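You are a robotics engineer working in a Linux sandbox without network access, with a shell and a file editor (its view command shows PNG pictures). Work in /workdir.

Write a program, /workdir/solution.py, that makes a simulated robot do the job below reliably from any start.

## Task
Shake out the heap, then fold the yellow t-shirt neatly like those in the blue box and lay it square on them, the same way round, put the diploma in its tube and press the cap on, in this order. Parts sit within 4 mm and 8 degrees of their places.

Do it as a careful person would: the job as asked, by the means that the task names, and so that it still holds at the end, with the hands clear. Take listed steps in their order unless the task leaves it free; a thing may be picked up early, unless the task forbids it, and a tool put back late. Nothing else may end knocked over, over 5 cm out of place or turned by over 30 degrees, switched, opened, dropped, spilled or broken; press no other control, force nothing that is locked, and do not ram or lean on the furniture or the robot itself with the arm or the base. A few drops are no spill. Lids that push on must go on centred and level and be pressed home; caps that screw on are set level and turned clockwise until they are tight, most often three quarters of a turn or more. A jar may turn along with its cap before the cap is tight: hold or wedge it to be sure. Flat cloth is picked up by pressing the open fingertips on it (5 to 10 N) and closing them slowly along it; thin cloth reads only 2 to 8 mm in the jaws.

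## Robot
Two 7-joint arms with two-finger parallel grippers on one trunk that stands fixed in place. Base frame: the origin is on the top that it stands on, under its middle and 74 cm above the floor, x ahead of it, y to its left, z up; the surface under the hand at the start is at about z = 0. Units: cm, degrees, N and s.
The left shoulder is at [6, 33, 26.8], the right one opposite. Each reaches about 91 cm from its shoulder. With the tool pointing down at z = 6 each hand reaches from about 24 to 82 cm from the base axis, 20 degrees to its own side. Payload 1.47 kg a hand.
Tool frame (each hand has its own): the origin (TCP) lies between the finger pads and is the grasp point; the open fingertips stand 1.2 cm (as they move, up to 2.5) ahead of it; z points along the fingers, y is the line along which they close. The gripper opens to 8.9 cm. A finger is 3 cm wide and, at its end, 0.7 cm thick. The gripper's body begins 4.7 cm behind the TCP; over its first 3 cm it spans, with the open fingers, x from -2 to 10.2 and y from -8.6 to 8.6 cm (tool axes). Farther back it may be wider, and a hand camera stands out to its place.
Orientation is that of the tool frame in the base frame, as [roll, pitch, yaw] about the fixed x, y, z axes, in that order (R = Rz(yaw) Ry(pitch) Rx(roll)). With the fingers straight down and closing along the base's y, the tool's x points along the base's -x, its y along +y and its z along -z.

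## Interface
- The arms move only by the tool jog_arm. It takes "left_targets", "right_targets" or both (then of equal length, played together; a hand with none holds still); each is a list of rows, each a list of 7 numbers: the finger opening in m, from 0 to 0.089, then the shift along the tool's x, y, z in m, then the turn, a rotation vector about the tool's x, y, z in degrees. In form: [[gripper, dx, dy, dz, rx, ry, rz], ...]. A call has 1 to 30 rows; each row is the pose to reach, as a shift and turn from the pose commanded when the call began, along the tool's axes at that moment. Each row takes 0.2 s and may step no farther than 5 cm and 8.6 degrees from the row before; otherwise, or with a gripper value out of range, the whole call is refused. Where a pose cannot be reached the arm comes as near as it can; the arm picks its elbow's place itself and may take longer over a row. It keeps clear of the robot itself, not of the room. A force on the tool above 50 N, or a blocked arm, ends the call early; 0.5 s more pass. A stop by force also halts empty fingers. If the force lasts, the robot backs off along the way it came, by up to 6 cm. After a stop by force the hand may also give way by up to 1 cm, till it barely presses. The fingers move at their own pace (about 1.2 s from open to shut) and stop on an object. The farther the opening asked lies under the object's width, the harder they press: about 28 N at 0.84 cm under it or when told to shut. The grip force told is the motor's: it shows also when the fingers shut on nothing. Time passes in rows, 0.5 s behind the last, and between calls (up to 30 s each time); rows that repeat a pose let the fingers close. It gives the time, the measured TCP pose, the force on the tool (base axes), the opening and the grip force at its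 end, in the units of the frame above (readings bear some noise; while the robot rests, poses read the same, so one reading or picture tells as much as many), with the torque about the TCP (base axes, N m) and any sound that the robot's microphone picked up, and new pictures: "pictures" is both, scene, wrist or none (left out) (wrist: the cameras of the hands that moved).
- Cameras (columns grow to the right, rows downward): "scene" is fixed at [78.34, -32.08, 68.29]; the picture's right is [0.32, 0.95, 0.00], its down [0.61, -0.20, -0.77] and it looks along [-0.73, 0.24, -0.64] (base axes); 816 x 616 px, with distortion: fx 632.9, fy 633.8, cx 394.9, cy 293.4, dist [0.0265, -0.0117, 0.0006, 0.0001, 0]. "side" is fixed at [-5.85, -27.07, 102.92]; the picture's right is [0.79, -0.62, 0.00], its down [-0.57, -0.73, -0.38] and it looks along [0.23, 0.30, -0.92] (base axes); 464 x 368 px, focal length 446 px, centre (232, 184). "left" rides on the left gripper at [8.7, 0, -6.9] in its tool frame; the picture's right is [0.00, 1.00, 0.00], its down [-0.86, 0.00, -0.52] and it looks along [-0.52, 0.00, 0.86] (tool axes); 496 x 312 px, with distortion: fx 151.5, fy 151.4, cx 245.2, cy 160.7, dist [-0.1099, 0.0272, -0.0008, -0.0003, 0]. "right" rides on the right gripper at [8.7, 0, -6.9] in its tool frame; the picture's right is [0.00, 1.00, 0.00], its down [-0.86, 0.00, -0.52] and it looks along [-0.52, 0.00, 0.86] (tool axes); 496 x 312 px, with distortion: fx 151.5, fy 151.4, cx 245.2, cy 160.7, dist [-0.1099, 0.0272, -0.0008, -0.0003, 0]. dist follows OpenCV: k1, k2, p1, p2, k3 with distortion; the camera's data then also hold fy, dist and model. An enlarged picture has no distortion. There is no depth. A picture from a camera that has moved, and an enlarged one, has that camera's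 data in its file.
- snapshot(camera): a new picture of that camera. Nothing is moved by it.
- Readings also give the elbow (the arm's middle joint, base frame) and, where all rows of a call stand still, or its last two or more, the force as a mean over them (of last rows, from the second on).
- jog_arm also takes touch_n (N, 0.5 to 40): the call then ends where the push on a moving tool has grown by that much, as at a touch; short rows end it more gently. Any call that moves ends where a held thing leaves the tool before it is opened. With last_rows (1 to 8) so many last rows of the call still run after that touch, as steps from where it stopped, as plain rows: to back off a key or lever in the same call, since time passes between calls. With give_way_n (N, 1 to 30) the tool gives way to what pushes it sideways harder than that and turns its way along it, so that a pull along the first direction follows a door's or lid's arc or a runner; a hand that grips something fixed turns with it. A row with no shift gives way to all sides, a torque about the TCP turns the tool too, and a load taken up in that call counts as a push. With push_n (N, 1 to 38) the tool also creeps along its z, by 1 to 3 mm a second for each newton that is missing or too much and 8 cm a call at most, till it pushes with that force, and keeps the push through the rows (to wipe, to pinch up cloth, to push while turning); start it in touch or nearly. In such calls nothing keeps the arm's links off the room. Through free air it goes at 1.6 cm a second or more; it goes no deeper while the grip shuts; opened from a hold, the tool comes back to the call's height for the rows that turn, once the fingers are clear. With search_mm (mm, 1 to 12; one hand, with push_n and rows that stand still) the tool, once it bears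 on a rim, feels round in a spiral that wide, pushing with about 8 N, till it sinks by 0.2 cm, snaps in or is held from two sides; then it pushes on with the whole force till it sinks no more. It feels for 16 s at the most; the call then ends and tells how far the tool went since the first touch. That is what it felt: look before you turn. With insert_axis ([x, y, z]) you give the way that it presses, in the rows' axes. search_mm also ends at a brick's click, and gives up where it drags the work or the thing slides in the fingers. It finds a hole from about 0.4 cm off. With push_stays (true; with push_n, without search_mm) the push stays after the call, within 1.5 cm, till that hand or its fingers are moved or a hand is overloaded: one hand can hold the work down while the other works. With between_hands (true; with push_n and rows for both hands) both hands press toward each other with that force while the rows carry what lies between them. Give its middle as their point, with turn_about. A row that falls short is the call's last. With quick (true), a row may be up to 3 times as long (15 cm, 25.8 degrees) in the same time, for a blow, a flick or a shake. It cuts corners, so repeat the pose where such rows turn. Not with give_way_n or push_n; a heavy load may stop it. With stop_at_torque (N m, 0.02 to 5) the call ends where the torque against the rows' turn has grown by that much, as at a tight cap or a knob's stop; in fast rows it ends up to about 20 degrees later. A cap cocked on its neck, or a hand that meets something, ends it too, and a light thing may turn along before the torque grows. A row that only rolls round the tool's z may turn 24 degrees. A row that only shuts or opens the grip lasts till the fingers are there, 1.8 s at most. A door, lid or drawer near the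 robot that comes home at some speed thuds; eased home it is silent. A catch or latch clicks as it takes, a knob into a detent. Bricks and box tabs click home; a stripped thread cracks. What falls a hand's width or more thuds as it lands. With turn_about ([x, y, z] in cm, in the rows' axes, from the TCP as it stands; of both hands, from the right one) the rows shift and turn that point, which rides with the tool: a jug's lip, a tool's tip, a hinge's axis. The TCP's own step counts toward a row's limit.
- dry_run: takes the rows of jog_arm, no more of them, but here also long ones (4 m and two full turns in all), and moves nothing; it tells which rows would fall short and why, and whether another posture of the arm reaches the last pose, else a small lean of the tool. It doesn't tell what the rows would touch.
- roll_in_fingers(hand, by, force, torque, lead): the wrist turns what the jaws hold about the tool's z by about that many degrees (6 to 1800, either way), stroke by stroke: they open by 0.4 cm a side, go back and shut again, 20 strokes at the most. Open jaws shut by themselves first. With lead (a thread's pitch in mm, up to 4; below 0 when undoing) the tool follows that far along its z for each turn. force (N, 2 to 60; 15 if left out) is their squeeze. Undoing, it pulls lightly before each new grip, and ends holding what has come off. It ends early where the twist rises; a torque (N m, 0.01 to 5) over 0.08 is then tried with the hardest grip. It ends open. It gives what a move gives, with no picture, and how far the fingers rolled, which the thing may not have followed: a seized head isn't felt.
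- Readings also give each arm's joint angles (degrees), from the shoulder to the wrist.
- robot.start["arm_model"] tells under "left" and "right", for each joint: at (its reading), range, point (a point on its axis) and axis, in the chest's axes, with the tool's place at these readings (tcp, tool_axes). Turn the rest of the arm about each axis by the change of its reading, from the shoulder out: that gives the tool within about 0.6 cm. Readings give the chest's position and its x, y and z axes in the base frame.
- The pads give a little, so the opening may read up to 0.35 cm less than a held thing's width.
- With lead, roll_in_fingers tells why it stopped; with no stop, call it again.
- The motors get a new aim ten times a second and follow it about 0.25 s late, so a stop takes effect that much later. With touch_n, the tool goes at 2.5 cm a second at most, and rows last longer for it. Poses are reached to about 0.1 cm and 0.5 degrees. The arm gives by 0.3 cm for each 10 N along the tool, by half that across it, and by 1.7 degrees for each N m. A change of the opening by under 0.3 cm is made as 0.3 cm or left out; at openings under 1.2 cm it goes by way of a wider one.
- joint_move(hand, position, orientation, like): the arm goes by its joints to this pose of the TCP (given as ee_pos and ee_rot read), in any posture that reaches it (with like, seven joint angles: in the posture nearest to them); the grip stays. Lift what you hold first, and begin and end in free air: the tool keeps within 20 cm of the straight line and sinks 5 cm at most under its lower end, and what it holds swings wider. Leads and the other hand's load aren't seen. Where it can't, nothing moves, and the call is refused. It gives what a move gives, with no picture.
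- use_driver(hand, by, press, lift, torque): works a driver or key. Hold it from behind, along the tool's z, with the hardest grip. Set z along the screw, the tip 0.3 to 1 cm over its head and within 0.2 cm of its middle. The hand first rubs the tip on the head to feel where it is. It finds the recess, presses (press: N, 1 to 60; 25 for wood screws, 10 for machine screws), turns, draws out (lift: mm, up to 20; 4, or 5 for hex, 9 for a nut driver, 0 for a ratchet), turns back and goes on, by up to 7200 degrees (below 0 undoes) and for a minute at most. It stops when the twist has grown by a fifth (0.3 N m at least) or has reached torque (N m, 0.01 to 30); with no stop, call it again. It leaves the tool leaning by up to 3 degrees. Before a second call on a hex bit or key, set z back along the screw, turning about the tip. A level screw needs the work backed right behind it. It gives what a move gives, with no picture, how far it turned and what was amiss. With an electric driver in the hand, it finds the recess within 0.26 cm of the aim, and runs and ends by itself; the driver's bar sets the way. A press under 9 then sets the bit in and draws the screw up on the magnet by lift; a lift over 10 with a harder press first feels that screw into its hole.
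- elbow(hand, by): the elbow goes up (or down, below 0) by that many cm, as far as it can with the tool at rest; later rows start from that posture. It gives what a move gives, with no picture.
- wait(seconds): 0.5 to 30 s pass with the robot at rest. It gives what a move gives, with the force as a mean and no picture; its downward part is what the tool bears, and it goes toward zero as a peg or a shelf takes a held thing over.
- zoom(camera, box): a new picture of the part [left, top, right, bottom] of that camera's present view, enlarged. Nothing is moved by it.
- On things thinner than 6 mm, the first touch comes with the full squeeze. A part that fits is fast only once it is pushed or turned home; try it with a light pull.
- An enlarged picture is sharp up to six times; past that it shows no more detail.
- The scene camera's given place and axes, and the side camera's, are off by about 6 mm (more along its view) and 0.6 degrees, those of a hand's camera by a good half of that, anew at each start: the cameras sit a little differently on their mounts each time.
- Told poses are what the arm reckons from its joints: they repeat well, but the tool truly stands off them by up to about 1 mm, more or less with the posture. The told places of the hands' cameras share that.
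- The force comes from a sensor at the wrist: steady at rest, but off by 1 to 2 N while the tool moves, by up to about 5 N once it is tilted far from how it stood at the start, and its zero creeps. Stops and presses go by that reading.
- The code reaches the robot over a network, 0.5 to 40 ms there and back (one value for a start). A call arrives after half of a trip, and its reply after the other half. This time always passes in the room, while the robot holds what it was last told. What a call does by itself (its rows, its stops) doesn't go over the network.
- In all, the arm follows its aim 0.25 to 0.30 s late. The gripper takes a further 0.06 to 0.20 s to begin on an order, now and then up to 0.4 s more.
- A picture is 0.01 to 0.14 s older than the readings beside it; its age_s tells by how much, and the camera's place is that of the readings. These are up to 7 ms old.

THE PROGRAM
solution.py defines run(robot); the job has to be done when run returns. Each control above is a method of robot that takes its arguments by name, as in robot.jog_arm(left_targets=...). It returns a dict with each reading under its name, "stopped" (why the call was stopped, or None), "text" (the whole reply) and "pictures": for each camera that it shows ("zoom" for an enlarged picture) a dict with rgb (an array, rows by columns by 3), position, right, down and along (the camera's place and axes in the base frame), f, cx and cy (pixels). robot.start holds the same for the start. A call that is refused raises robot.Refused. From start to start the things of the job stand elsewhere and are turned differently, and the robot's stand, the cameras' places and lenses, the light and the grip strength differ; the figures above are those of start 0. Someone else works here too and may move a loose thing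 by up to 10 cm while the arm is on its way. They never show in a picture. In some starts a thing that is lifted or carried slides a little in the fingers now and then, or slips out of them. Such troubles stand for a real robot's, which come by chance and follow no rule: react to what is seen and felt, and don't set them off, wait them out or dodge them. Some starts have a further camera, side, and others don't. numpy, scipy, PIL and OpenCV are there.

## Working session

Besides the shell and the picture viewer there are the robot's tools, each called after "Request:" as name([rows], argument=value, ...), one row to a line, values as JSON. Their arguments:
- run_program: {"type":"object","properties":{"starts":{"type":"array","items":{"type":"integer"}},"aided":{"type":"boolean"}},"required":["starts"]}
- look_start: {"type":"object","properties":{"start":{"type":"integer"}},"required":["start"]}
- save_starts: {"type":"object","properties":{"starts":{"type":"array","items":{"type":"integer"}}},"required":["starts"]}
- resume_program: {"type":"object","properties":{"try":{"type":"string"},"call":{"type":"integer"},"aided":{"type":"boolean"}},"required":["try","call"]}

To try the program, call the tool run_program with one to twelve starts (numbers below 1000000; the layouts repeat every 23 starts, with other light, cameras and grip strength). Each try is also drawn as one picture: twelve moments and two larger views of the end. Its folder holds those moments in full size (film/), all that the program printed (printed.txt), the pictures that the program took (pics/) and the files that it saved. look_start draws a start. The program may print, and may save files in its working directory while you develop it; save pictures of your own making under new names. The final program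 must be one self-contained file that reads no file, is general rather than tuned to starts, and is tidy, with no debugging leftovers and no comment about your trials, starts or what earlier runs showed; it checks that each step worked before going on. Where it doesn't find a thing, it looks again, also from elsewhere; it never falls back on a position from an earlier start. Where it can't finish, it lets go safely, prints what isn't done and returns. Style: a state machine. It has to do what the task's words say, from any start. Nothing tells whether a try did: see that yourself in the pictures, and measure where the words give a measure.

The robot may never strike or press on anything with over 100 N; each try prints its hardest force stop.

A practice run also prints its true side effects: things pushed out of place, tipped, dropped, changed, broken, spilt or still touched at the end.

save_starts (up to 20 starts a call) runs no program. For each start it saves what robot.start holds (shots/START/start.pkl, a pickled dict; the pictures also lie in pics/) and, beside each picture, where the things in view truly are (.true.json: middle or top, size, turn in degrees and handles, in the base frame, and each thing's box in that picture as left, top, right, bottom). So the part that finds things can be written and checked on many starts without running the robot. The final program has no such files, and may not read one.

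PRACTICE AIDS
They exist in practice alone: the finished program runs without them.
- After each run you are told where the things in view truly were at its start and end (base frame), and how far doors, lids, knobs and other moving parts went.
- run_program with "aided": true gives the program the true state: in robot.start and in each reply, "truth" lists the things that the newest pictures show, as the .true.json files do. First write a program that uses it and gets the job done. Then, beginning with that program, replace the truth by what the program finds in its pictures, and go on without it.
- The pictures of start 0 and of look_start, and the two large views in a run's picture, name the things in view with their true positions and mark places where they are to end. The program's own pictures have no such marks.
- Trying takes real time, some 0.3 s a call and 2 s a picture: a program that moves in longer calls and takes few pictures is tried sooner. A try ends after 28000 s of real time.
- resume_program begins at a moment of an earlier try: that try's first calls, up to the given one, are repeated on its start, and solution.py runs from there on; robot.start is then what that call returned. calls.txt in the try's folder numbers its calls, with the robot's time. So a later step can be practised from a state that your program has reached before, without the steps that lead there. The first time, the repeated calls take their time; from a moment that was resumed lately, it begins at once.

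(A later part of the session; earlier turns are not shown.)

```bash
cd /workdir && sed -n 831,1200p solution.py
```

```text
        """For a shirt lying at full length, print up: its middle line from the collar, and its length."""
        if self.star is None:
            return None, 0
        rough = Frame(self.collar(angle), angle)
        length = self.reach(rough.turned(180), 0)
        right, left = self.sides(rough, 6 - length)
        middle = HALF_WIDTH - left if 22 < right + left < 27.5 else (right - left) / 2
        spine = Frame(rough.origin, azimuth(rough.origin - rough(middle, 6 - length)))
        aside, up = spine.local(self.star)
        if abs(length - LENGTH + 0.5) > 3.5 or abs(aside + 0.5) > 2 or abs(up + STAR_DROP) > 3 or abs(wrap(spine.angle - angle)) > 15:
            return None, 0
        return spine, length

    def box(self, angle):
        """The middle and direction (the one nearest to angle) of a folded shirt, and its width and length."""
        step = (np.roll(self.edge, 4 * self.chart.scale, axis=0) - self.edge)[:, :2] @ [1, 1j]
        square = np.degrees(np.angle((step ** 4).sum())) / 4
        for _ in range(3):
            off = (np.degrees(np.angle(step)) - square + 45) % 90 - 45
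            square += np.average(off, weights=np.exp(-(off / 12) ** 2))
        frame = Frame(np.zeros(3), angle + (square - angle + 45) % 90 - 45)
        across, up = frame.local(self.cells)
        sides, ends = np.percentile(across, [5, 95]), np.percentile(up, [0.3, 99.7])
        return Frame(frame(sides.mean(), ends.mean()), frame.angle), np.array([np.ptp(sides) / 0.9, np.ptp(ends) + 0.4])

    def bulge(self, frame, size):
        """Where it sticks out farthest over a rectangle: a frame on that edge pointing outward, and how far."""
        edges = [Frame(frame.turned(90 * i)(0, size[1 - i % 2] / 2), frame.angle + 90 * i) for i in range(4)]
        edge = max(edges, key=lambda edge: edge.local(self.edge)[1].max())
        along, out = edge.local(self.edge)
        return Frame(edge(np.median(along[out > out.max() - 0.7]), 0), edge.angle), out.max()

    def end(self, toward):
        """The side facing a direction: a frame on it pointing outward, half its width, and how unlike the hem it is."""
        left, right = (self.edge[(self.edge @ heading(toward + s * 35)).argmax()] for s in (1, -1))
        frame, half = Frame(at(left + right, 0) / 2, azimuth(left - right) - 90), norm(left - right) / 2
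        bow = [self.reach(frame, across) for across in (-9, -3, 3, 9)]
        flanks = np.ravel([self.sides(frame, -depth) for depth in (3, 5, 7)]) - HALF_WIDTH + 0.5
        return frame, half, np.minimum(np.abs(np.r_[bow, flanks]), 4).mean()

    def hem(self, expected):
        """How unlike a hem the likeliest side is, and where it faces; on an open shirt it lies away from the star."""
        doubt = 0.7
        if self.lies_open and self.star is not None:
            expected, doubt = azimuth(self.cells.mean(0) - self.star), 3.0
        ends = [self.end(expected + off) for off in range(0, 360, 15)]
        return min((misfit + doubt * (abs(wrap(end.angle - expected)) > 30 + 5 * doubt), end.angle) for end, _, misfit in ends)

    def hem_print_up(self, toward):
        """Whether the end facing a direction lies front up; if not, any print that shows is folded over toward it."""
        if self.star is None:
            return not self.lies_open
        across, up = Frame(self.star, toward).local(self.chart.grid)
        return self.lies_open or caption_width(self.chart, self.mask & (np.abs(up - 5.5) < 2.5), across) < CAPTION_WIDTH

    def end_grips(self, toward, inset):
        """Grips just inside the two corners of the side facing a direction."""
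        frame, half, _ = self.end(toward)
        return [Grip(frame(across, self.reach(frame, across) - 1.1), frame.angle, 3.4) for across in (inset - half, half - inset)]

    def chest_grips(self, angle):
        """Pairs of grips at the arms of a shirt lying open, the widest first."""
        frame = Frame(self.cells.mean(0), angle)
        up = min(self.reach(frame, s * 14) for s in (-1, 1)) - 5.5
        return [[Grip(frame(s * half, up), angle) for s in (-1, 1)] for half in (14, -14, 12, -12)]

    def tips(self):
        """Grips at the pointed ends of a crumpled shirt, each with how blunt it is."""
        chart, edge = self.chart, self.edge
        blunt = 20 * chart.sample(cv2.GaussianBlur(self.mask.astype(np.float32), (0, 0), 1.8 * chart.scale), edge)
        for i in np.flatnonzero(blunt == ndimage.minimum_filter1d(blunt, 4 * chart.scale, mode="wrap")):
            outward = azimuth(edge[i] - chart.grid[self.mask & chart.near(edge[i], 3.5)].mean(0))
            yield Grip(at(edge[i] - 2.2 * heading(outward), 0), outward), blunt[i]

    def far_grips(self, let_go_at):
        """Pairs of pointed ends, the farthest apart first; after a hold by two hands, with the end that hung lowest."""
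        held = Frame(let_go_at[0], azimuth(let_go_at[0] - let_go_at[1])) if let_go_at else None
        pairs = []
        for (a, blunt_a), (b, blunt_b) in itertools.combinations(self.tips(), 2):
            hung = max(abs(held.local(grip.spot)[0]) for grip in (a, b)) if held else 0
            pairs.append((blunt_a + blunt_b - norm(a.spot - b.spot) - 2 * hung, [a, b]))
        return [grips for _, grips in sorted(pairs, key=lambda pair: pair[0])]


def ink(chart, cloth, least):
    """The part of the cloth that is so much bluer than most of it."""
    blueness = chart.rgb[..., 2] / (chart.rgb[..., 0] + 0.01)
    return cloth & (blueness > np.median(blueness[cloth]) + least)


def caption_width(chart, cloth, across):
    """How wide the largest line of print on a part of the cloth is; zero if there is none."""
    cloth = chart.morph(cloth, cv2.MORPH_ERODE, 1.0)
    if not cloth.any():
        return 0.0
    letters = ink(chart, cloth, 0.3)
    lines = chart.blobs(chart.morph(letters, cv2.MORPH_DILATE, 1.5), 8)
    return np.ptp(across[lines[0] & letters]) if lines else 0.0


def hanging_chart(picture, left, right):
    """A chart of the upright plane through two fingertips, with x along them and y up."""
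    along = heading(azimuth(left - right))
    axes = np.array([along, UP, np.cross(along, UP)])
    view = {**picture, **{name: axes @ picture[name] for name in ("right", "down", "along")},
            "position": axes @ (picture["position"] - (left + right) / 2)}
    return Chart(view, table_colour(picture), np.array([0, -8.0, 0]), 18, 4)


def shows_front(chart):
    """Whether a shirt hung up by its sleeves is seen from the front.

    From behind, its collar may hang over: then the wide line of print shows, with dark seams under it."""
    x, y = chart.grid[..., 0], chart.grid[..., 1]
    cloth = chart.morph(chart.yellow, cv2.MORPH_CLOSE, 3.5) & (np.abs(x) < 13.4)
    if chart.area(chart.red & chart.morph(cloth, cv2.MORPH_ERODE, 1.0) & (y < -6)) > 5:
        return True
    width = caption_width(chart, cloth & (np.abs(y + 5) < 5.4), x)
    if not width:
        return False
    bare = chart.morph(chart.yellow & ~ink(chart, cloth, 0.12), cv2.MORPH_ERODE, 1.5) & (np.abs(x) < 8) & (np.abs(y + 10) < 4.5)
    seams = ndimage.black_tophat(np.log(chart.rgb[..., 0] + 0.02), 7)[bare]
    return width + 40 * (np.percentile(np.r_[seams, SEAM_SHADE], 97) - SEAM_SHADE) < CAPTION_WIDTH


# ---------------------------------------------------------------- the job

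# Places that belong to the robot: the camera's lookout between the arms and the left hand's rest.
LOOKOUT = np.array([24.0, -4.0, 51.0])
REST = np.array([44.0, 22.0, 28.0])
ASIDE = {"left": np.array([48.0, 36.0, 26.0]), "right": np.array([46.0, -38.0, 28.0])}
FEET = [((0, 0), 5.0), ((3.5, 0), 3.2), ((6, 33), 9.5), ((6, -33), 9.5)]
BOARD_TOP, PILE_TOP = 0.6, 4.6
# The shirt is pinched this far from its middle line to fold a side, and this far below its collar to halve it.
SIDE_FOLD, WAIST_FOLD = 7.8, 22.0
# The least opening that the jaws show with one layer of cloth pinched, with both of a hem, of the body, and with a side under it.
ONE_LAYER, HEM_LAYERS, BOTH_LAYERS, FOLDED_LAYERS = 0.1, 0.265, 0.335, 0.59
# What sticks out over the pile's edge by more than this is patted in.
PAT_FROM = 2.3


class Job:
    """The states of the job, each of which returns the next, and the skills that they share."""

    def __init__(self, robot):
        self.robot = robot
        self.hands = Hands(robot)
        self.done = set()
        self.visits = collections.Counter()
        self.found, self.close_ups = {}, []
        self.clutter = np.zeros((0, 4))
        self.white = self.board = self.site = self.pile = self.pile_size = None
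        self.shirt = self.spine = self.sides = None
        self.hem_toward, self.let_go_at = 0.0, []
        self.folds = self.misses = 0
        self.remedies = itertools.cycle([self.shake_out, self.shake_out, self.spread])

    # ------------------------------------------------------------ looking

    def snapshot(self, camera):
        return self.robot.snapshot(camera=camera)["pictures"][camera]

    def enlarge(self, middle, reach):
        picture = self.snapshot("right")
        size = np.array(picture["rgb"].shape[1::-1])
        pixels = project(picture, np.array([middle + reach * heading(a) for a in range(0, 360, 20)]))
        half = size * min(1.0, (np.ptp(pixels, axis=0) / size).max()) / 2
        centre = np.clip((pixels.min(0) + pixels.max(0)) / 2, half, size - half)
        box = np.r_[centre - half, centre + half].astype(int).tolist()
        return self.robot.zoom(camera="right", box=box)["pictures"]["zoom"]

    def look(self, camera, reach, sides, tilt=22, z=0.0):
        """An enlarged picture of what lies under the right hand's camera at a place."""
        def routes(side):
            R = lean(side + 180, tilt) @ upright(side)
            leg = {"right": Goal(camera - R @ CAMERA_IN_TOOL + FINGERTIP * R[:, 2], OPEN, (side,),
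                                 tilt=-tilt * heading(side), give=0)}
            if norm(self.hands.tip("left") - REST) > 4:
                leg["left"] = Goal(REST, sides=(-90, -30, 30))
            return self.hands.routes_to(leg)

        self.hands.move(*self.hands.plan(route for side in sides for route in routes(side)))
        return self.enlarge(at(camera, z), reach)

    def see_shirt(self):
        """The shirt on the table in front of the robot, or None."""
        for shift, reach in [((0, 0), 27), ((0, 0), 36), ((10, -14), 36), ((6, 14), 36)]:
            camera = LOOKOUT + [*shift, 0]
            chart = Chart(self.look(camera, reach, (90, 60), 15), self.white, at(camera, 0.6), reach + 8)
            for mask in chart.cloth():
                if chart.grid[mask][:, 0].mean() > -5 and chart.seen[chart.morph(mask, cv2.MORPH_DILATE, 1)].all():
                    return Garment(chart, mask)
        return None

    def see_pile(self, near, z):
        """The shirt on top in the blue box."""
        for shift in [(0, 0), (0, -8), (-6, 6), (-8, -6)]:
            camera = at(near[:2] + shift, 42)
            chart = Chart(self.look(camera, 23, (150, 180, 120), z=z), self.white, at(camera, z), 28, 6)
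            for mask in chart.cloth():
                around, top = chart.morph(mask, cv2.MORPH_DILATE, 3) & ~mask, Garment(chart, mask)
                if chart.blue[around].mean() > 0.3 and chart.seen[around].all() and top.star is not None:
                    return top
        raise Trouble("the pile of shirts is not in sight")

    def find_round_things(self, near, things):
        for shift in [(-7, 0), (-9, 9), (-5, -9), (3, 0)]:
            picture = self.look(at(near[:2] + shift, 44), 22, (20, 60, -20))
            for thing in things:
                top = find_round(Chart(picture, self.white, at(near, thing.top), 22, 8), thing)
                if top is not None:
                    self.found[thing] = top
                    things = [t for t in things if t is not thing]
            self.mind_things()
            if not things:
                return
        raise Trouble(f"the {things[0].name} is not in sight")

    def find_fallen_diploma(self):
        """A frame along the diploma if it lies near the tube, as seen from straight above it, or None."""
        def seen_from(place, reach):
            return find_lying_diploma(Chart(self.look(at(place, 42), reach, (20, 60, -20)), self.white, at(place, 1.5), reach, 8))

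        rough = next(filter(None, (seen_from(self.found[TUBE][:2] + shift, 24) for shift in [(0, -10), (-18, -8), (0, 14)])), None)
        return rough and seen_from(rough.origin, 10)

    def locate(self, thing):
        """The centre of a thing's top, from close views with the camera on opposite sides."""
        for _ in range(3):
            above, now = at(self.found[thing], max(thing.top + 5, 10)), self.hands.pose("right")[3]
            sides = sorted(range(-150, 180, 45), key=lambda side: abs(wrap(side - now)))
            way = self.hands.plan([*route, {"right": Goal(above + rise * UP, OPEN, (side + 180,), give=0)}]
                                  for rise in (0, 8) for side in sides
                                  for route in self.hands.routes_to({"right": Goal(above + rise * UP, OPEN, (side,), give=0)}, 2))
            self.close_ups = []
            for legs in (way[:-1], way[-1:]):
                self.hands.move(*legs)
                self.close_ups.append(Chart(self.enlarge(self.found[thing], 4.5), self.white, self.found[thing], 5, 24))
            tops = [find_round(chart, thing) for chart in self.close_ups]
            if all(top is not None for top in tops) and norm(tops[0] - tops[1]) < 2:
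                self.found[thing] = np.mean(tops, axis=0)
                return self.found[thing]
            self.find_round_things(self.found[thing], [thing])
        raise Trouble(f"the {thing.name} cannot be made out")

    def mind_things(self, *ignored):
        """Tells the planner what stands on the table."""
        balls = [(*top[:2], z, thing.width / 2 + (0.9 if z < 4 else 0.4))
                 for thing, top in self.found.items() if thing not in ignored for z in np.arange(top[2] - 1.3, 0, -2.5)]
        if self.pile:
            balls += [(*self.pile(across, up, -1), 4.0) for across in (-9, 0, 9) for up in (-11, -4, 4, 11)]
        self.hands.things = np.r_[self.clutter, np.reshape(balls, (-1, 4))]

    def choose_site(self, low_things):
        """Where the shirt can lie flat, collar to the left, with room for the hands' cameras beside its waist."""
        tall = [(*p, r) for p, r in FEET] + [(*top[:2], thing.width / 2 + 1.2) for thing, top in self.found.items()]
        spots = np.array(tall + [(*p[:2], r) for p, r in low_things])
        middles = np.array([(x, y, 0.0) for x in np.arange(16, 34, 0.7) for y in range(-10, 11)])
        sites = []
        for angle in (90, 93, 96):
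            across, up = Frame(np.zeros(3), angle).local(spots * [1, 1, 0] - middles[:, None])
            across = np.abs(across)
            body = np.maximum(across - HALF_WIDTH + 0.6, np.maximum(-up, up + 0.4 + 0.2 * across) - LENGTH / 2 + 1.2)
            sleeves = np.hypot(across - 16.5, up - 10) - 4
            cameras = np.hypot(across - 16, up + 3) - 3.5 + 99 * (np.arange(len(spots)) >= len(tall))
            crowd = np.exp((spots[:, 2] - np.min([body, sleeves, cameras], axis=0)) / 0.8).sum(1)
            sites.append((crowd.min(), Frame(middles[crowd.argmin()], angle)))
        return min(sites, key=lambda site: site[0])[1]

    def hanging_front(self):
        """The side (1: away from the robot) on which a shirt hung up by its sleeves has the front of its lower half."""
        chart = hanging_chart(self.snapshot("scene"), *map(self.hands.tip, HANDS))
        return np.sign(chart.camera[2]) * (1 if shows_front(chart) else -1)

    # ------------------------------------------------------------ handling cloth

    def on_board(self, point):
        return cv2.pointPolygonTest(self.board, point[:2].tolist(), False) >= 0

    def clear_spot(self, grip):
        """A grip's spot, drawn inward until the fingers clear the board and the camera post."""
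        corners = np.array([(a, b * (grip.opening / 2 + 1)) for a in (-1.8, 0, 1.8) for b in (-1, 1)])
        for depth in np.arange(0, 7, 0.25) * np.sign(self.site.local(grip.spot)[0]):
            spot = grip.spot - depth * self.site.across
            if norm(spot) > 10.5 and not any(map(self.on_board, Frame(spot, grip.outward + grip.askew)(*corners.T))):
                return spot
        return grip.spot

    def check_hold(self):
        if any(self.hands.width(h) < ONE_LAYER for h in HANDS):
            raise Trouble("the cloth is not in the fingers")

    def dangles(self):
        """Whether the shirt hangs from one hand alone."""
        return [self.hands.tip(h)[2] > 10 for h in self.hands.holding()] == [True]

    def pinch(self, choices, legs_after, thickness, deeper=np.zeros(3)):
        """Pinches the cloth at the first choice ({hand: Grip}) that the arms can go on from; gives that way on."""
        def routes(grips):
            above, down = {}, {}
            for hand, grip in grips.items():
                spot, closing = self.clear_spot(grip), grip.outward + grip.askew
                above[hand] = Goal(spot + 10 * UP, grip.opening, tuple(closing + side for side in grip.camera_sides),
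                                   play=grip.play, tilt=grip.tilt)
                down[hand] = Goal(spot + 0.6 * UP, play=grip.play, tilt=grip.tilt, level=1.5, square=grip.square)
            shut = {hand: replace(goal, opening=0, steady=True) for hand, goal in down.items()}
            return ([*route, down, shut, *legs_after(grips)] for route in self.hands.routes_to(above, 4))

        first, self.misses = self.misses % len(choices), self.misses + 1
        way = self.hands.plan(route for grips in choices[first:] + choices[:first] for route in routes(grips))
        count = len(way) - len(legs_after(choices[0]))
        self.hands.move(*way[:count - 1])
        poses = {h: self.hands.pose(h) for h in way[count - 1]}
        for last in (False, False, True):
            self.hands.play({h: [pose * np.r_[[1] * 6, share] for share in (1, 1, 1, 1, 0.8, 0.6, 0.4, 0, 0, 0)]
                             for h, pose in poses.items()}, push_n=8)
            if last or min(map(self.hands.width, HANDS)) > thickness:
                break
            self.hands.play({h: [pose * np.r_[[1] * 6, share] + np.r_[0.7 * UP, 0, 0, 0, 0] for share in (0, 0, 1, 1, 1)]
                             for h, pose in poses.items()})
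            poses = {h: pose + np.r_[deeper, 0, 0, 0, 0] for h, pose in poses.items()}
        self.hands.trail.clear()
        self.check_hold()
        self.misses = 0
        return way[count:]

    def hold_up(self, pairs, height, longest, *pinching, later=lambda away: []):
        """Lifts the shirt by one of some pairs of grips and draws it taut across the table.

        Gives half the span, and the direction on the table that has come to point away from the robot."""
        site = self.site

        def lift(grips):
            left, right = (grips[h].spot for h in HANDS)
            middle, spin = (left + right) / 2, wrap(site.angle - azimuth(left - right))
            half = np.clip(norm(left - right) / 2 - 1, 10, 15)
            return [{h: Goal(at(grip.spot + 0.25 * (site(6, -2) - middle), 16), 0, play=40) for h, grip in grips.items()},
                    pair(0.3 * middle + 0.7 * site(6, -3, height), site.angle - spin / 2, half, spin=spin / 2, play=40),
                    pair(site(6, -3, height), site.angle, half, spin=spin / 2, play=40), *later(heading(site.angle - spin - 90))]

        choices = [{h: replace(grip, askew=off) for h, grip in zip(HANDS, grips)} for grips in pairs for off in (0, 90)]
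        way = self.pinch(choices, lift, *pinching)
        away = heading(azimuth(self.hands.tip("left") - self.hands.tip("right")) - 90)
        self.hands.move(*way[:3])
        self.hands.go({h: Goal(site(6, s * longest / 2 - 3, height), play=20, tilt=self.hands.pose(h)[4:6], give=12)
                       for h, s in zip(HANDS, (1, -1))}, pace=1, touch_n=2.0)
        self.check_hold()
        return norm(self.hands.tip("left") - self.hands.tip("right")) / 2, away

    def shake(self, strokes):
        slack = {h: self.hands.pose(h) - np.r_[s * self.site.up, 0, 0, 0, 0] for h, s in zip(HANDS, (1, -1))}
        self.hands.play({h: [pose + np.r_[lift * UP, 0, 0, 0, 0] for lift in (7, 7, 0, 0) * strokes]
                         for h, pose in slack.items()}, quick=True)

    @staticmethod
    def slide_off(leg, outward, stroke, opening=2.5):
        """The legs that wipe the opened fingers off the cloth's edges after a last leg."""
        return [{h: replace(goal, tip=goal.tip + far * heading(outward[h]) + rise * UP, opening=opening, spin=0, drift=1)
                 for h, goal in leg.items()} for far, rise in ((stroke, 0.3), (stroke + 0.5, 4))]

    def lay(self, way, pace):
        """Follows a way that ends with the two legs of slide_off."""
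        self.hands.move(*way[:-2], pace=pace)
        self.hands.grip(HANDS, way[-1]["right"].pose[6])
        self.hands.follow(way[-2:], 1.5)

    # ------------------------------------------------------------ handling the round things

    def hover(self, *places, **options):
        """Takes the right hand's fingertips through places without turning them; tells whether a touch ended it."""
```

```bash
cd /workdir && sed -n 1201,1570p solution.py
```

```text
        return self.hands.move(*({"right": Waypoint(np.r_[place, self.hands.pose("right")[3:]], 0)} for place in places), **options)

    def check_grip(self, thing):
        if abs(self.hands.width("right") - thing.width + 0.1) > 0.45:
            raise Trouble(f"the {thing.name} is not in the fingers")

    def low(self, spot, height):
        return at(spot, height + BOARD_TOP * self.on_board(spot))

    def tipping_holds(self, ends):
        """Holds at the ends of the lying diploma that tip it upright; the other end may rest on the rim of its socket."""
        for tilt, spin, end in itertools.product((45, 20), (0, 90, -90), ends):
            aside, along = end.local(self.found[DIPLOMA])
            slope = 8 * np.sign(along - 5) * (abs(aside) < 2.5 and -3 < along < 14)
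            yield (Goal(self.low(end.origin, 0.25 + 2 * (slope < 0)), sides=(end.angle,), tilt=-tilt * end.up),
                   {"spin": spin, "tilt": (90 + slope - tilt) * end.turned(spin).up, "give": 0})

    def take(self, thing, holds, place, down_to):
        """Grips a thing, lifts it straight up and carries it to a place from where it can be lowered to a height.

        A hold is a goal for the grip, and how the hand is to stand at the place; the first with room is taken."""
        def routes(grip, stance):
            above = replace(grip, tip=grip.tip + 4 * UP, opening=thing.width + 1.8, give=0)
            goals = [Goal(grip.tip, steady=True), Goal(at(grip.tip, place[2]), thing.width - thing.squeeze, steady=True),
                     Goal(place, **stance), Goal(at(place, down_to), steady=True)]
            return ([*route, *({"right": goal} for goal in goals)] for route in self.hands.routes_to({"right": above}, 4))

        self.mind_things(thing)
        *approach, down, lift, carry, _ = self.hands.plan(itertools.chain(*zip(*itertools.starmap(routes, holds))))
        self.hands.move(*approach)
        if self.hands.move(down, touch_n=4) and self.hands.tip("right")[2] > down["right"].pose[2] + 0.5:
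            raise Trouble(f"the fingers met something above the {thing.name}")
        self.hands.grip(["right"], thing.width - thing.squeeze, after=2)
        self.hands.trail.clear()
        self.check_grip(thing)
        self.hands.move(lift, carry, pace=2.5)
        self.check_grip(thing)

    def press(self, force, **options):
        """Pushes the right hand along its fingers; tells whether a snap was heard."""
        self.hands.play({"right": [self.hands.pose("right")] * 10}, push_n=force, **options)
        return "snap" in str(self.hands.last.get("heard"))

    def cap_height(self):
        """How far above the tube's mouth the right hand's fingertips first touch something."""
        mouth = self.found[TUBE]
        self.mind_things(TUBE)
        self.hands.move(*self.hands.plan(self.hands.routes_to({"right": Goal(mouth + 4 * UP, 1.5, give=0)})))
        self.hover(mouth - 0.5 * UP, pace=0.3, touch_n=4)
        self.mind_things()
        return self.hands.tip("right")[2] - mouth[2]

    # ------------------------------------------------------------ states

    def survey(self):
        """Finds what stands on the table and chooses where to fold."""
        self.hands.limber_up(REST)
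        picture = self.look(LOOKOUT + (self.visits["survey"] - 1) * np.array([3, -4, 0]), 32, (90,), 15)
        self.white = table_colour(picture)
        chart = Chart(picture, self.white, at(LOOKOUT, BOARD_TOP), 42, 4)
        boards = chart.blobs(chart.morph(chart.brown & chart.near(LOOKOUT, 33), cv2.MORPH_OPEN, 1.6), 40)
        if not boards:
            raise Trouble("the board is not in sight")
        rim = chart.outline(boards[0])
        self.board = cv2.convexHull(rim[:, :2].astype(np.float32))
        towel = chart.morph(chart.morph(chart.green, cv2.MORPH_OPEN, 0.8), cv2.MORPH_CLOSE, 12)
        towel = chart.grid[::6, ::6][towel[::6, ::6]]
        self.clutter = np.array([(*p[:2], -1, 4.0) for p in towel[::4]]).reshape(-1, 4)
        self.find_round_things(chart.grid[boards[0]].mean(0), [TUBE, DIPLOMA, CAP])
        self.site = self.choose_site([(p, 0.5) for p in towel] + [(p, -4) for p in rim[::8]])
        return self.assess

    def assess(self):
        """Looks at the shirt and picks the step that it is ready for."""
        shirt = self.shirt = self.see_shirt()
        if shirt is None:
            return self.check_stack if self.visits["stack"] else self.survey
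        self.hands.settle(REST)
        self.spine, length = shirt.spine(self.site.angle)
        if self.spine:
            sides = self.sides = np.array([shirt.sides(self.spine, -drop) for drop in (7, 14, 21, 28, length - 5)])
            flat, folded = (sides[2:] > HALF_WIDTH - 2.5).all(0), (np.abs(sides - SIDE_FOLD - 1.2) < 3.2).all(0)
            if folded.all() and sides.max() < SIDE_FOLD + 1.9 + 0.6 * (self.folds - 2):
                return self.measure_pile
            if (flat | folded).all() and not (flat.all() and sides[2:].mean() < HALF_WIDTH - 0.9):
                return self.fold_far_side if flat[0] or sides.max(0).argmax() == 0 else self.fold_near_side
        misfit, self.hem_toward = shirt.hem(self.hem_toward)
        if shirt.lies_open and self.visits["shake_out"]:
            just_spread = abs(wrap(self.hem_toward - self.site.angle)) > 135
            return next(self.remedies) if just_spread or self.misses else self.spread
        return self.spread if shirt.openness > 0.35 and misfit < 1.7 and self.let_go_at else self.shake_out

    def shake_out(self):
        """Lifts a heap by two far ends, or an open shirt by its chest, shakes it and lays its lower half print up."""
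        site, shirt = self.site, self.shirt
        hang = 33 if shirt.lies_open else 28
        if shirt.lies_open:
            half, away = self.hold_up(shirt.chest_grips(self.hem_toward + 180), 42, 32, BOTH_LAYERS)
            front = np.sign(away @ heading(self.hem_toward)) * (-1 if shirt.star is None else 1)
        else:
            pairs = [sorted(grips, key=lambda grip: -grip.spot @ site.up) for grips in shirt.far_grips(self.let_go_at)[:4]]
            half, _ = self.hold_up(pairs, 38 if self.visits["shake_out"] == 1 else 46, 52, ONE_LAYER)
            front = self.hanging_front()
        path = [(5.5, hang + 10, 0.98), (7, hang + 4, 0.96), (4.8, hang - 2.5, 0.95), (-0.5, hang - 8, 0.92), (-8.5, hang - 19, 0.82)]
        way = self.hands.plan([pair(site(0.5 + front * across, -2, z), site.angle, half * taut, play=40, drift=2)
                               for across, z, taut in path] for half in (half, 0.85 * half))
        self.hands.move(way[0], pace=2.5)
        self.shake(2)
        self.hands.move(*way[1:], pace=3)
        self.hands.grip(HANDS, 4.0)
        self.hem_toward, self.let_go_at = site.angle - 90 * front, [self.hands.tip(h) for h in HANDS]
        return self.assess

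    def draw_out(self):
        """Lets a shirt that has slipped from one hand hang from the other, and lays it out down to its farthest corner."""
        hand, = self.hands.holding()
        line = Frame(self.site(1, -3), self.site.angle + (6 if hand == "left" else 186))
        first, *rest = [{hand: Goal(line(0, up, z), 0, play=60, tilt=tilt * line.up, drift=3),
                         other(hand): Goal(ASIDE[other(hand)], 3, play=60)}
                        for up, z, tilt in [(-5, 42, 5), (-22, 53, 35), (-16, 45, 25), (0, 27, 0), (19, 7, -15), (24, 2, -20)]]
        self.let_go_at = []
        self.hands.put_back(down_to=25)
        self.hands.move(*self.hands.plan([*route, *rest] for route in self.hands.routes_to(first)), pace=3.5)
        self.hands.grip([hand], 4.0)
        return self.assess

    def spread(self):
        """Lifts the shirt by the corners of its hem and lays it flat, print up."""
        site, shirt = self.site, self.shirt
        face = 1 if shirt.hem_print_up(self.hem_toward) else -1
        pairs = [sorted(shirt.end_grips(self.hem_toward, inset), key=lambda grip: -grip.spot @ heading(site.angle - off))
                 for inset, off in [(1.8, 30), (1.8, -30), (3.5, 30)]]

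        def legs(away, half=13.5):
            spin = -90 * face * np.sign(away @ heading(self.hem_toward))
            path = [(0, 45, 0), (8, 46, 0), (22.5, 45, 20), (21, 40.5, 20), (14, 35, 20), (0, 22, 15), (-13, 7, 0), (-19, 1, 0)]
            lay = [pair(site(0, up, z), site.angle + spin * min(i + 1, 3) / 3, half, spin=spin / 3 * (i < 3),
                        play=40, tilt=-tilt * site.up, drift=3 if i < 2 else 1) for i, (up, z, tilt) in enumerate(path)]
            return lay + self.slide_off(lay[-1], dict.fromkeys(HANDS, site.angle + 180), 1.0)

        half, away = self.hold_up(pairs, 44, 36, HEM_LAYERS, -1.2 * heading(self.hem_toward), later=legs)
        self.shake(1)
        self.lay(self.hands.plan(legs(away, min(half, 14.6) - slack) for slack in (0.4, 1.0)), 2.8)
        self.hem_toward, self.let_go_at, self.folds = site.angle + 180, [], 0
        return self.assess

    def fold_far_side(self):
        return self.fold_side(1, np.median(self.sides[:, 1]))

    def fold_near_side(self):
        return self.fold_side(-1, np.median(self.sides[:, 0]))

    def fold_side(self, side, opposite):
        """Lifts the shirt along a fold line until that side hangs, and lays it back with the side tucked under.

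        Once the opposite side is folded, this one is made the narrower the wider that came out."""
        spine, second = self.spine, opposite < HALF_WIDTH - 3
        line = side * (SIDE_FOLD + second * (0.4 - np.clip(opposite - SIDE_FOLD, 0, 1)))
        start, drag = (13.2, 0.3) if second else (15, 1.3)
        outward = spine.angle - side * 90
        spots = {"left": (line - 0.2 * side, -4.7), "right": (line, 2.5 - self.shirt.reach(spine.turned(180), -line))}
        grips = {h: Grip(spine(*spot), spine.angle - 90, play=8) for h, spot in spots.items()}
        path = [(3, 7, 0), (start, 14.5, 0), (start, 12, 0), (8, 6.3, 10), (3, 3, 20), (-drag, 1.3, 20)]
        legs = [{h: Goal(spine(across - side * back, up + 0.015 * (up + LENGTH / 2), z), 0, play=15, give=30,
                         tilt=tilt * heading(outward), drift=0.7) for h, (across, up) in spots.items()} for back, z, tilt in path]
        legs += self.slide_off(legs[-1], dict.fromkeys(HANDS, outward), 1.5)
        way = self.pinch([grips], lambda _: legs, BOTH_LAYERS)
        self.hands.move(*way[:2], pace=2.2)
        self.check_hold()
        self.lay(way[2:], 1.8)
        self.folds += 1
        return self.assess

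    def measure_pile(self):
        """Measures the top shirt in the box; its star lies nearer its fold than its collar."""
        top = self.see_pile(at(GATE, 0) - [28, 0, 0], PILE_TOP)
        self.pile, self.pile_size = top.box(azimuth(top.cells.mean(0) - top.star))
        self.mind_things()
        return self.stack

    def stack(self):
        """Lifts the strip by its waist, which halves it, carries it to the box and lays it on the pile."""
        strip, (width, length) = self.shirt.box(self.spine.angle)
        pile, bite, drag = self.pile, 7.0, 1.5
        waist = Frame(strip(0, length / 2 - WAIST_FOLD), strip.angle)
        half, hang, end = width / 2 - 2.3, WAIST_FOLD - bite / 2, (bite - WAIST_FOLD) / 2 - 0.6
        grips = {h: Grip(waist(s * half, 0, 0.5), waist.angle, bite, tilt=tilt * waist.across, play=12, square=True)
                 for h, s, tilt in zip(HANDS, (1, -1), (24, 10))}
        first, last = waist.angle - 90, pile.angle - 90
        path = [(waist(0, 1, 11), first, 30), (waist(0, 2, hang + 5), first, 30),
                (GATE + [12, 4, -4], 0, 45), (GATE + [-6, -1, -4], 0, 60), (GATE + [-18, 0, -4], last / 2, 65)]
        path += [(pile(-0.3, end + back, PILE_TOP + z), last, tilt) for back, z, tilt in [
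            (hang + drag, hang + 3, 57), (hang + drag, hang, 54), (hang / 2 + 0.7 * drag, hang / 2 + 0.8, 50), (4, 4.8, 47), (0, 1.3, 44)]]
        legs, before = [], first
        for i, (middle, direction, outward) in enumerate(path):
            leg = pair(middle, direction, half, opening=0, spin=direction - before, play=25, give=20,
                       tilt=-15 * heading(direction), drift=4 * (0 < i < 5))
            leg["left"].tilt = outward * heading(azimuth(GATE + [8, -1, 0] - leg["left"].tip) if i > 3 else direction)
            leg["left"].poise = 8 if 1 < i < 6 else 0.8
            leg["left"].spin += 15 * (i > 7)
            leg["left"].tip = leg["left"].tip - 1.1 * UP * (0 < i < 8)
            legs.append(leg)
            before = direction
        for leg, tilt in zip(legs[-3:], (15, 30, 40)):
            leg["right"].tilt = leg["right"].tilt - tilt * pile.up
        legs += self.slide_off(legs[-1], {"left": pile.angle - 140, "right": pile.angle + 180}, 3.0, 3.0)
        self.look(LOOKOUT, 27, (90, 60), 15)
        camera_out = {**grips, "left": replace(grips["left"], camera_sides=(-90,))}
        way = self.pinch([camera_out, grips], lambda _: legs, FOLDED_LAYERS)
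        for count in (2, 4):
            self.hands.move(*way[:count], pace=2.5)
            self.check_hold()
            legs = legs[count:]
            way = self.hands.revise(legs, way[count:])
        self.lay(way, 1.5)
        return self.check_stack

    def check_stack(self):
        """Compares the outline of the pile, with the shirt on it, with the one from before."""
        top = self.shirt = self.see_pile(self.pile.origin, PILE_TOP + 1)
        frame, size = top.box(self.pile.angle)
        overhang = top.bulge(self.pile, self.pile_size)[1]
        if overhang > PAT_FROM and self.visits["pat_in"] < 3:
            return self.pat_in
        if max(overhang, *abs(size - self.pile_size)) < 2.5 and abs(frame.angle - self.pile.angle) < 8 and frame.local(top.star)[1] < 0:
            self.done.add("shirt")
        return self.check_tube

    def pat_in(self):
        """Pushes the part of the shirt that sticks out farthest back over the pile."""
        edge, overhang = self.shirt.bulge(self.pile, self.pile_size)
        above = {"right": Goal(edge(0, overhang + 2.6, PILE_TOP + 7), 4.0, (edge.angle, edge.angle + 180), play=10, give=15)}
        legs = [{"right": Goal(edge(0, out, PILE_TOP + z), steady=True)}
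                for out, z in [(overhang + 2.6, -0.4), (2.0, -0.4), (3.5, -0.4), (3.5, 7)]]
        way = self.hands.plan([*route, *legs] for route in self.hands.routes_to(above, 4))
        self.hands.move(*way[:-4])
        self.hands.move(*way[-4:-2], pace=1, touch_n=5)
        self.hands.move(*way[-2:], pace=2)
        return self.check_stack

    def check_tube(self):
        """Measures where the tube stands and looks whether the diploma is in it."""
        self.locate(TUBE)
        if min(chart.pale[chart.near(find_round(chart, TUBE), 1.3)].mean() for chart in self.close_ups) < 0.1:
            return self.insert_diploma
        self.found[DIPLOMA] = at(self.found[DIPLOMA], SOCKET_TOP)
        self.mind_things()
        self.done.add("diploma")
        return self.put_cap_on

    def insert_diploma(self):
        """Lifts the diploma by its top end and lowers it into the tube, feeling for the mouth."""
        tube, length = self.found[TUBE], DIPLOMA.top - BOARD_TOP
        below = length - 2.4
        lying = self.visits["insert_diploma"] > 1 and self.find_fallen_diploma()
        if lying:
            holds = self.tipping_holds([Frame(end(0, length / 2 - below), end.angle) for end in (lying, lying.turned(180))])
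        else:
            holds = [(Goal(self.locate(DIPLOMA) + (below - length) * UP, play=90), {"steady": True})]
        self.take(DIPLOMA, holds, tube + (below + 2.5) * UP, TUBE.top + 3)
        hand = Frame(tube, self.hands.pose("right")[3] + 90)
        for off in [(0, 0), (0.5, 0), (-0.5, 0), (0, 0.4), (0, -0.4), (1, 0), (-1, 0), (1.5, 0), (-1.5, 0)]:
            mouth = hand(*off, TUBE.top)
            self.hover(mouth + (below + 1.5) * UP)
            if not self.hover(mouth + (below - 2.5) * UP, pace=1, touch_n=3):
                break
            self.hover(mouth + (below + 2.5) * UP)
        else:
            raise Trouble("the diploma does not go into the tube")
        self.hover(tube + 0.4 * UP, pace=1, touch_n=8)
        self.check_grip(DIPLOMA)
        self.hands.grip(["right"], 4.5)
        self.hover(self.hands.tip("right") + 5 * UP)
        return self.check_tube

    def put_cap_on(self):
        """Sets the cap on the tube's neck, feeling for it if it lands on the rim, and presses it home."""
        tube, cap = self.found[TUBE], self.locate(CAP)
        self.take(CAP, [(Goal(self.low(cap, 0.4), play=90), {"steady": True})], tube + 3 * UP, TUBE.top + 3)
        self.hover(tube + 1.5 * UP)
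        self.hover(tube - 2 * UP, pace=0.3, touch_n=3)
        on_rim = self.hands.tip("right")[2] > TUBE.top - 0.25
        snapped = self.press(26, **{"search_mm": 8} if on_rim else {})
        self.hands.grip(["right"], 6.5)
        self.hover(self.hands.tip("right") + 6 * UP)
        return self.check_cap if snapped else self.press_cap

    def press_cap(self):
        """Presses on the top of a cap that was not heard to snap on."""
        if self.cap_height() > CAP_RISE / 2:
            self.press(30)
            self.hands.grip(["right"], 2.2)
        self.hover(self.found[TUBE] + 4 * UP)
        return self.check_cap

    def check_cap(self):
        height = self.cap_height()
        self.hover(self.found[TUBE] + 12 * UP)
        if abs(height - CAP_RISE) > 0.35:
            return self.press_cap if height > CAP_RISE else self.put_cap_on
        self.done.add("cap")
        return None

    def let_go(self):
        """Puts back what is held, unless it is cloth on the table, opens the fingers and takes the hands clear."""
        if all(self.hands.tip(h)[0] > 0 and self.hands.tip(h)[2] < 10 and not self.hands.opening[h] for h in HANDS):
            self.hands.trail.clear()
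        for step in (self.hands.put_back, self.hands.open_up, lambda: self.look(LOOKOUT, 27, (90, 60), 15),
                     lambda: self.hands.limber_up(REST)):
            try:
                self.hands.rest()
                self.mind_things()
                step()
            except (Trouble, self.robot.Refused) as trouble:
                print("while letting go:", trouble)


# For each state: how often it may be entered, and the states that follow a trouble and the last allowed visit.
STATES = {
    "survey": (3, "survey", None),
    "assess": (30, "assess", "check_tube"),
    "shake_out": (12, "assess", "check_tube"),
    "draw_out": (6, "assess", "check_tube"),
    "spread": (8, "assess", "check_tube"),
    "fold_far_side": (6, "assess", "check_tube"),
    "fold_near_side": (6, "assess", "check_tube"),
    "measure_pile": (4, "assess", "check_tube"),
    "stack": (4, "assess", "check_tube"),
    "check_stack": (6, "check_stack", "check_tube"),
    "pat_in": (3, "check_stack", "check_tube"),
    "check_tube": (8, "check_tube", None),
    "insert_diploma": (5, "check_tube", None),
    "put_cap_on": (6, "check_cap", None),
    "press_cap": (4, "check_cap", None),
    "check_cap": (8, "check_cap", None),
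}
UNDONE = {"shirt": "the t-shirt is not folded neatly on the pile", "diploma": "the diploma is not in its tube",
          "cap": "the cap is not pressed on"}


def run(robot):
    job = Job(robot)
    name = "survey"
    while name:
        most, after_trouble, after_last = STATES[name]
        job.visits[name] += 1
        if job.visits[name] > most:
            name = after_last
            continue
        try:
            following = getattr(job, name)()
            name = following and following.__name__
        except (Trouble, ValueError, robot.Refused) as trouble:
            print(f"{name}: {trouble}")
            if name in ("shake_out", "spread", "stack") and job.dangles():
                name = "draw_out"
            else:
                job.let_go()
                name = after_trouble
    for part, words in UNDONE.items():
        if part not in job.done:
            print("Not done:", words)
```

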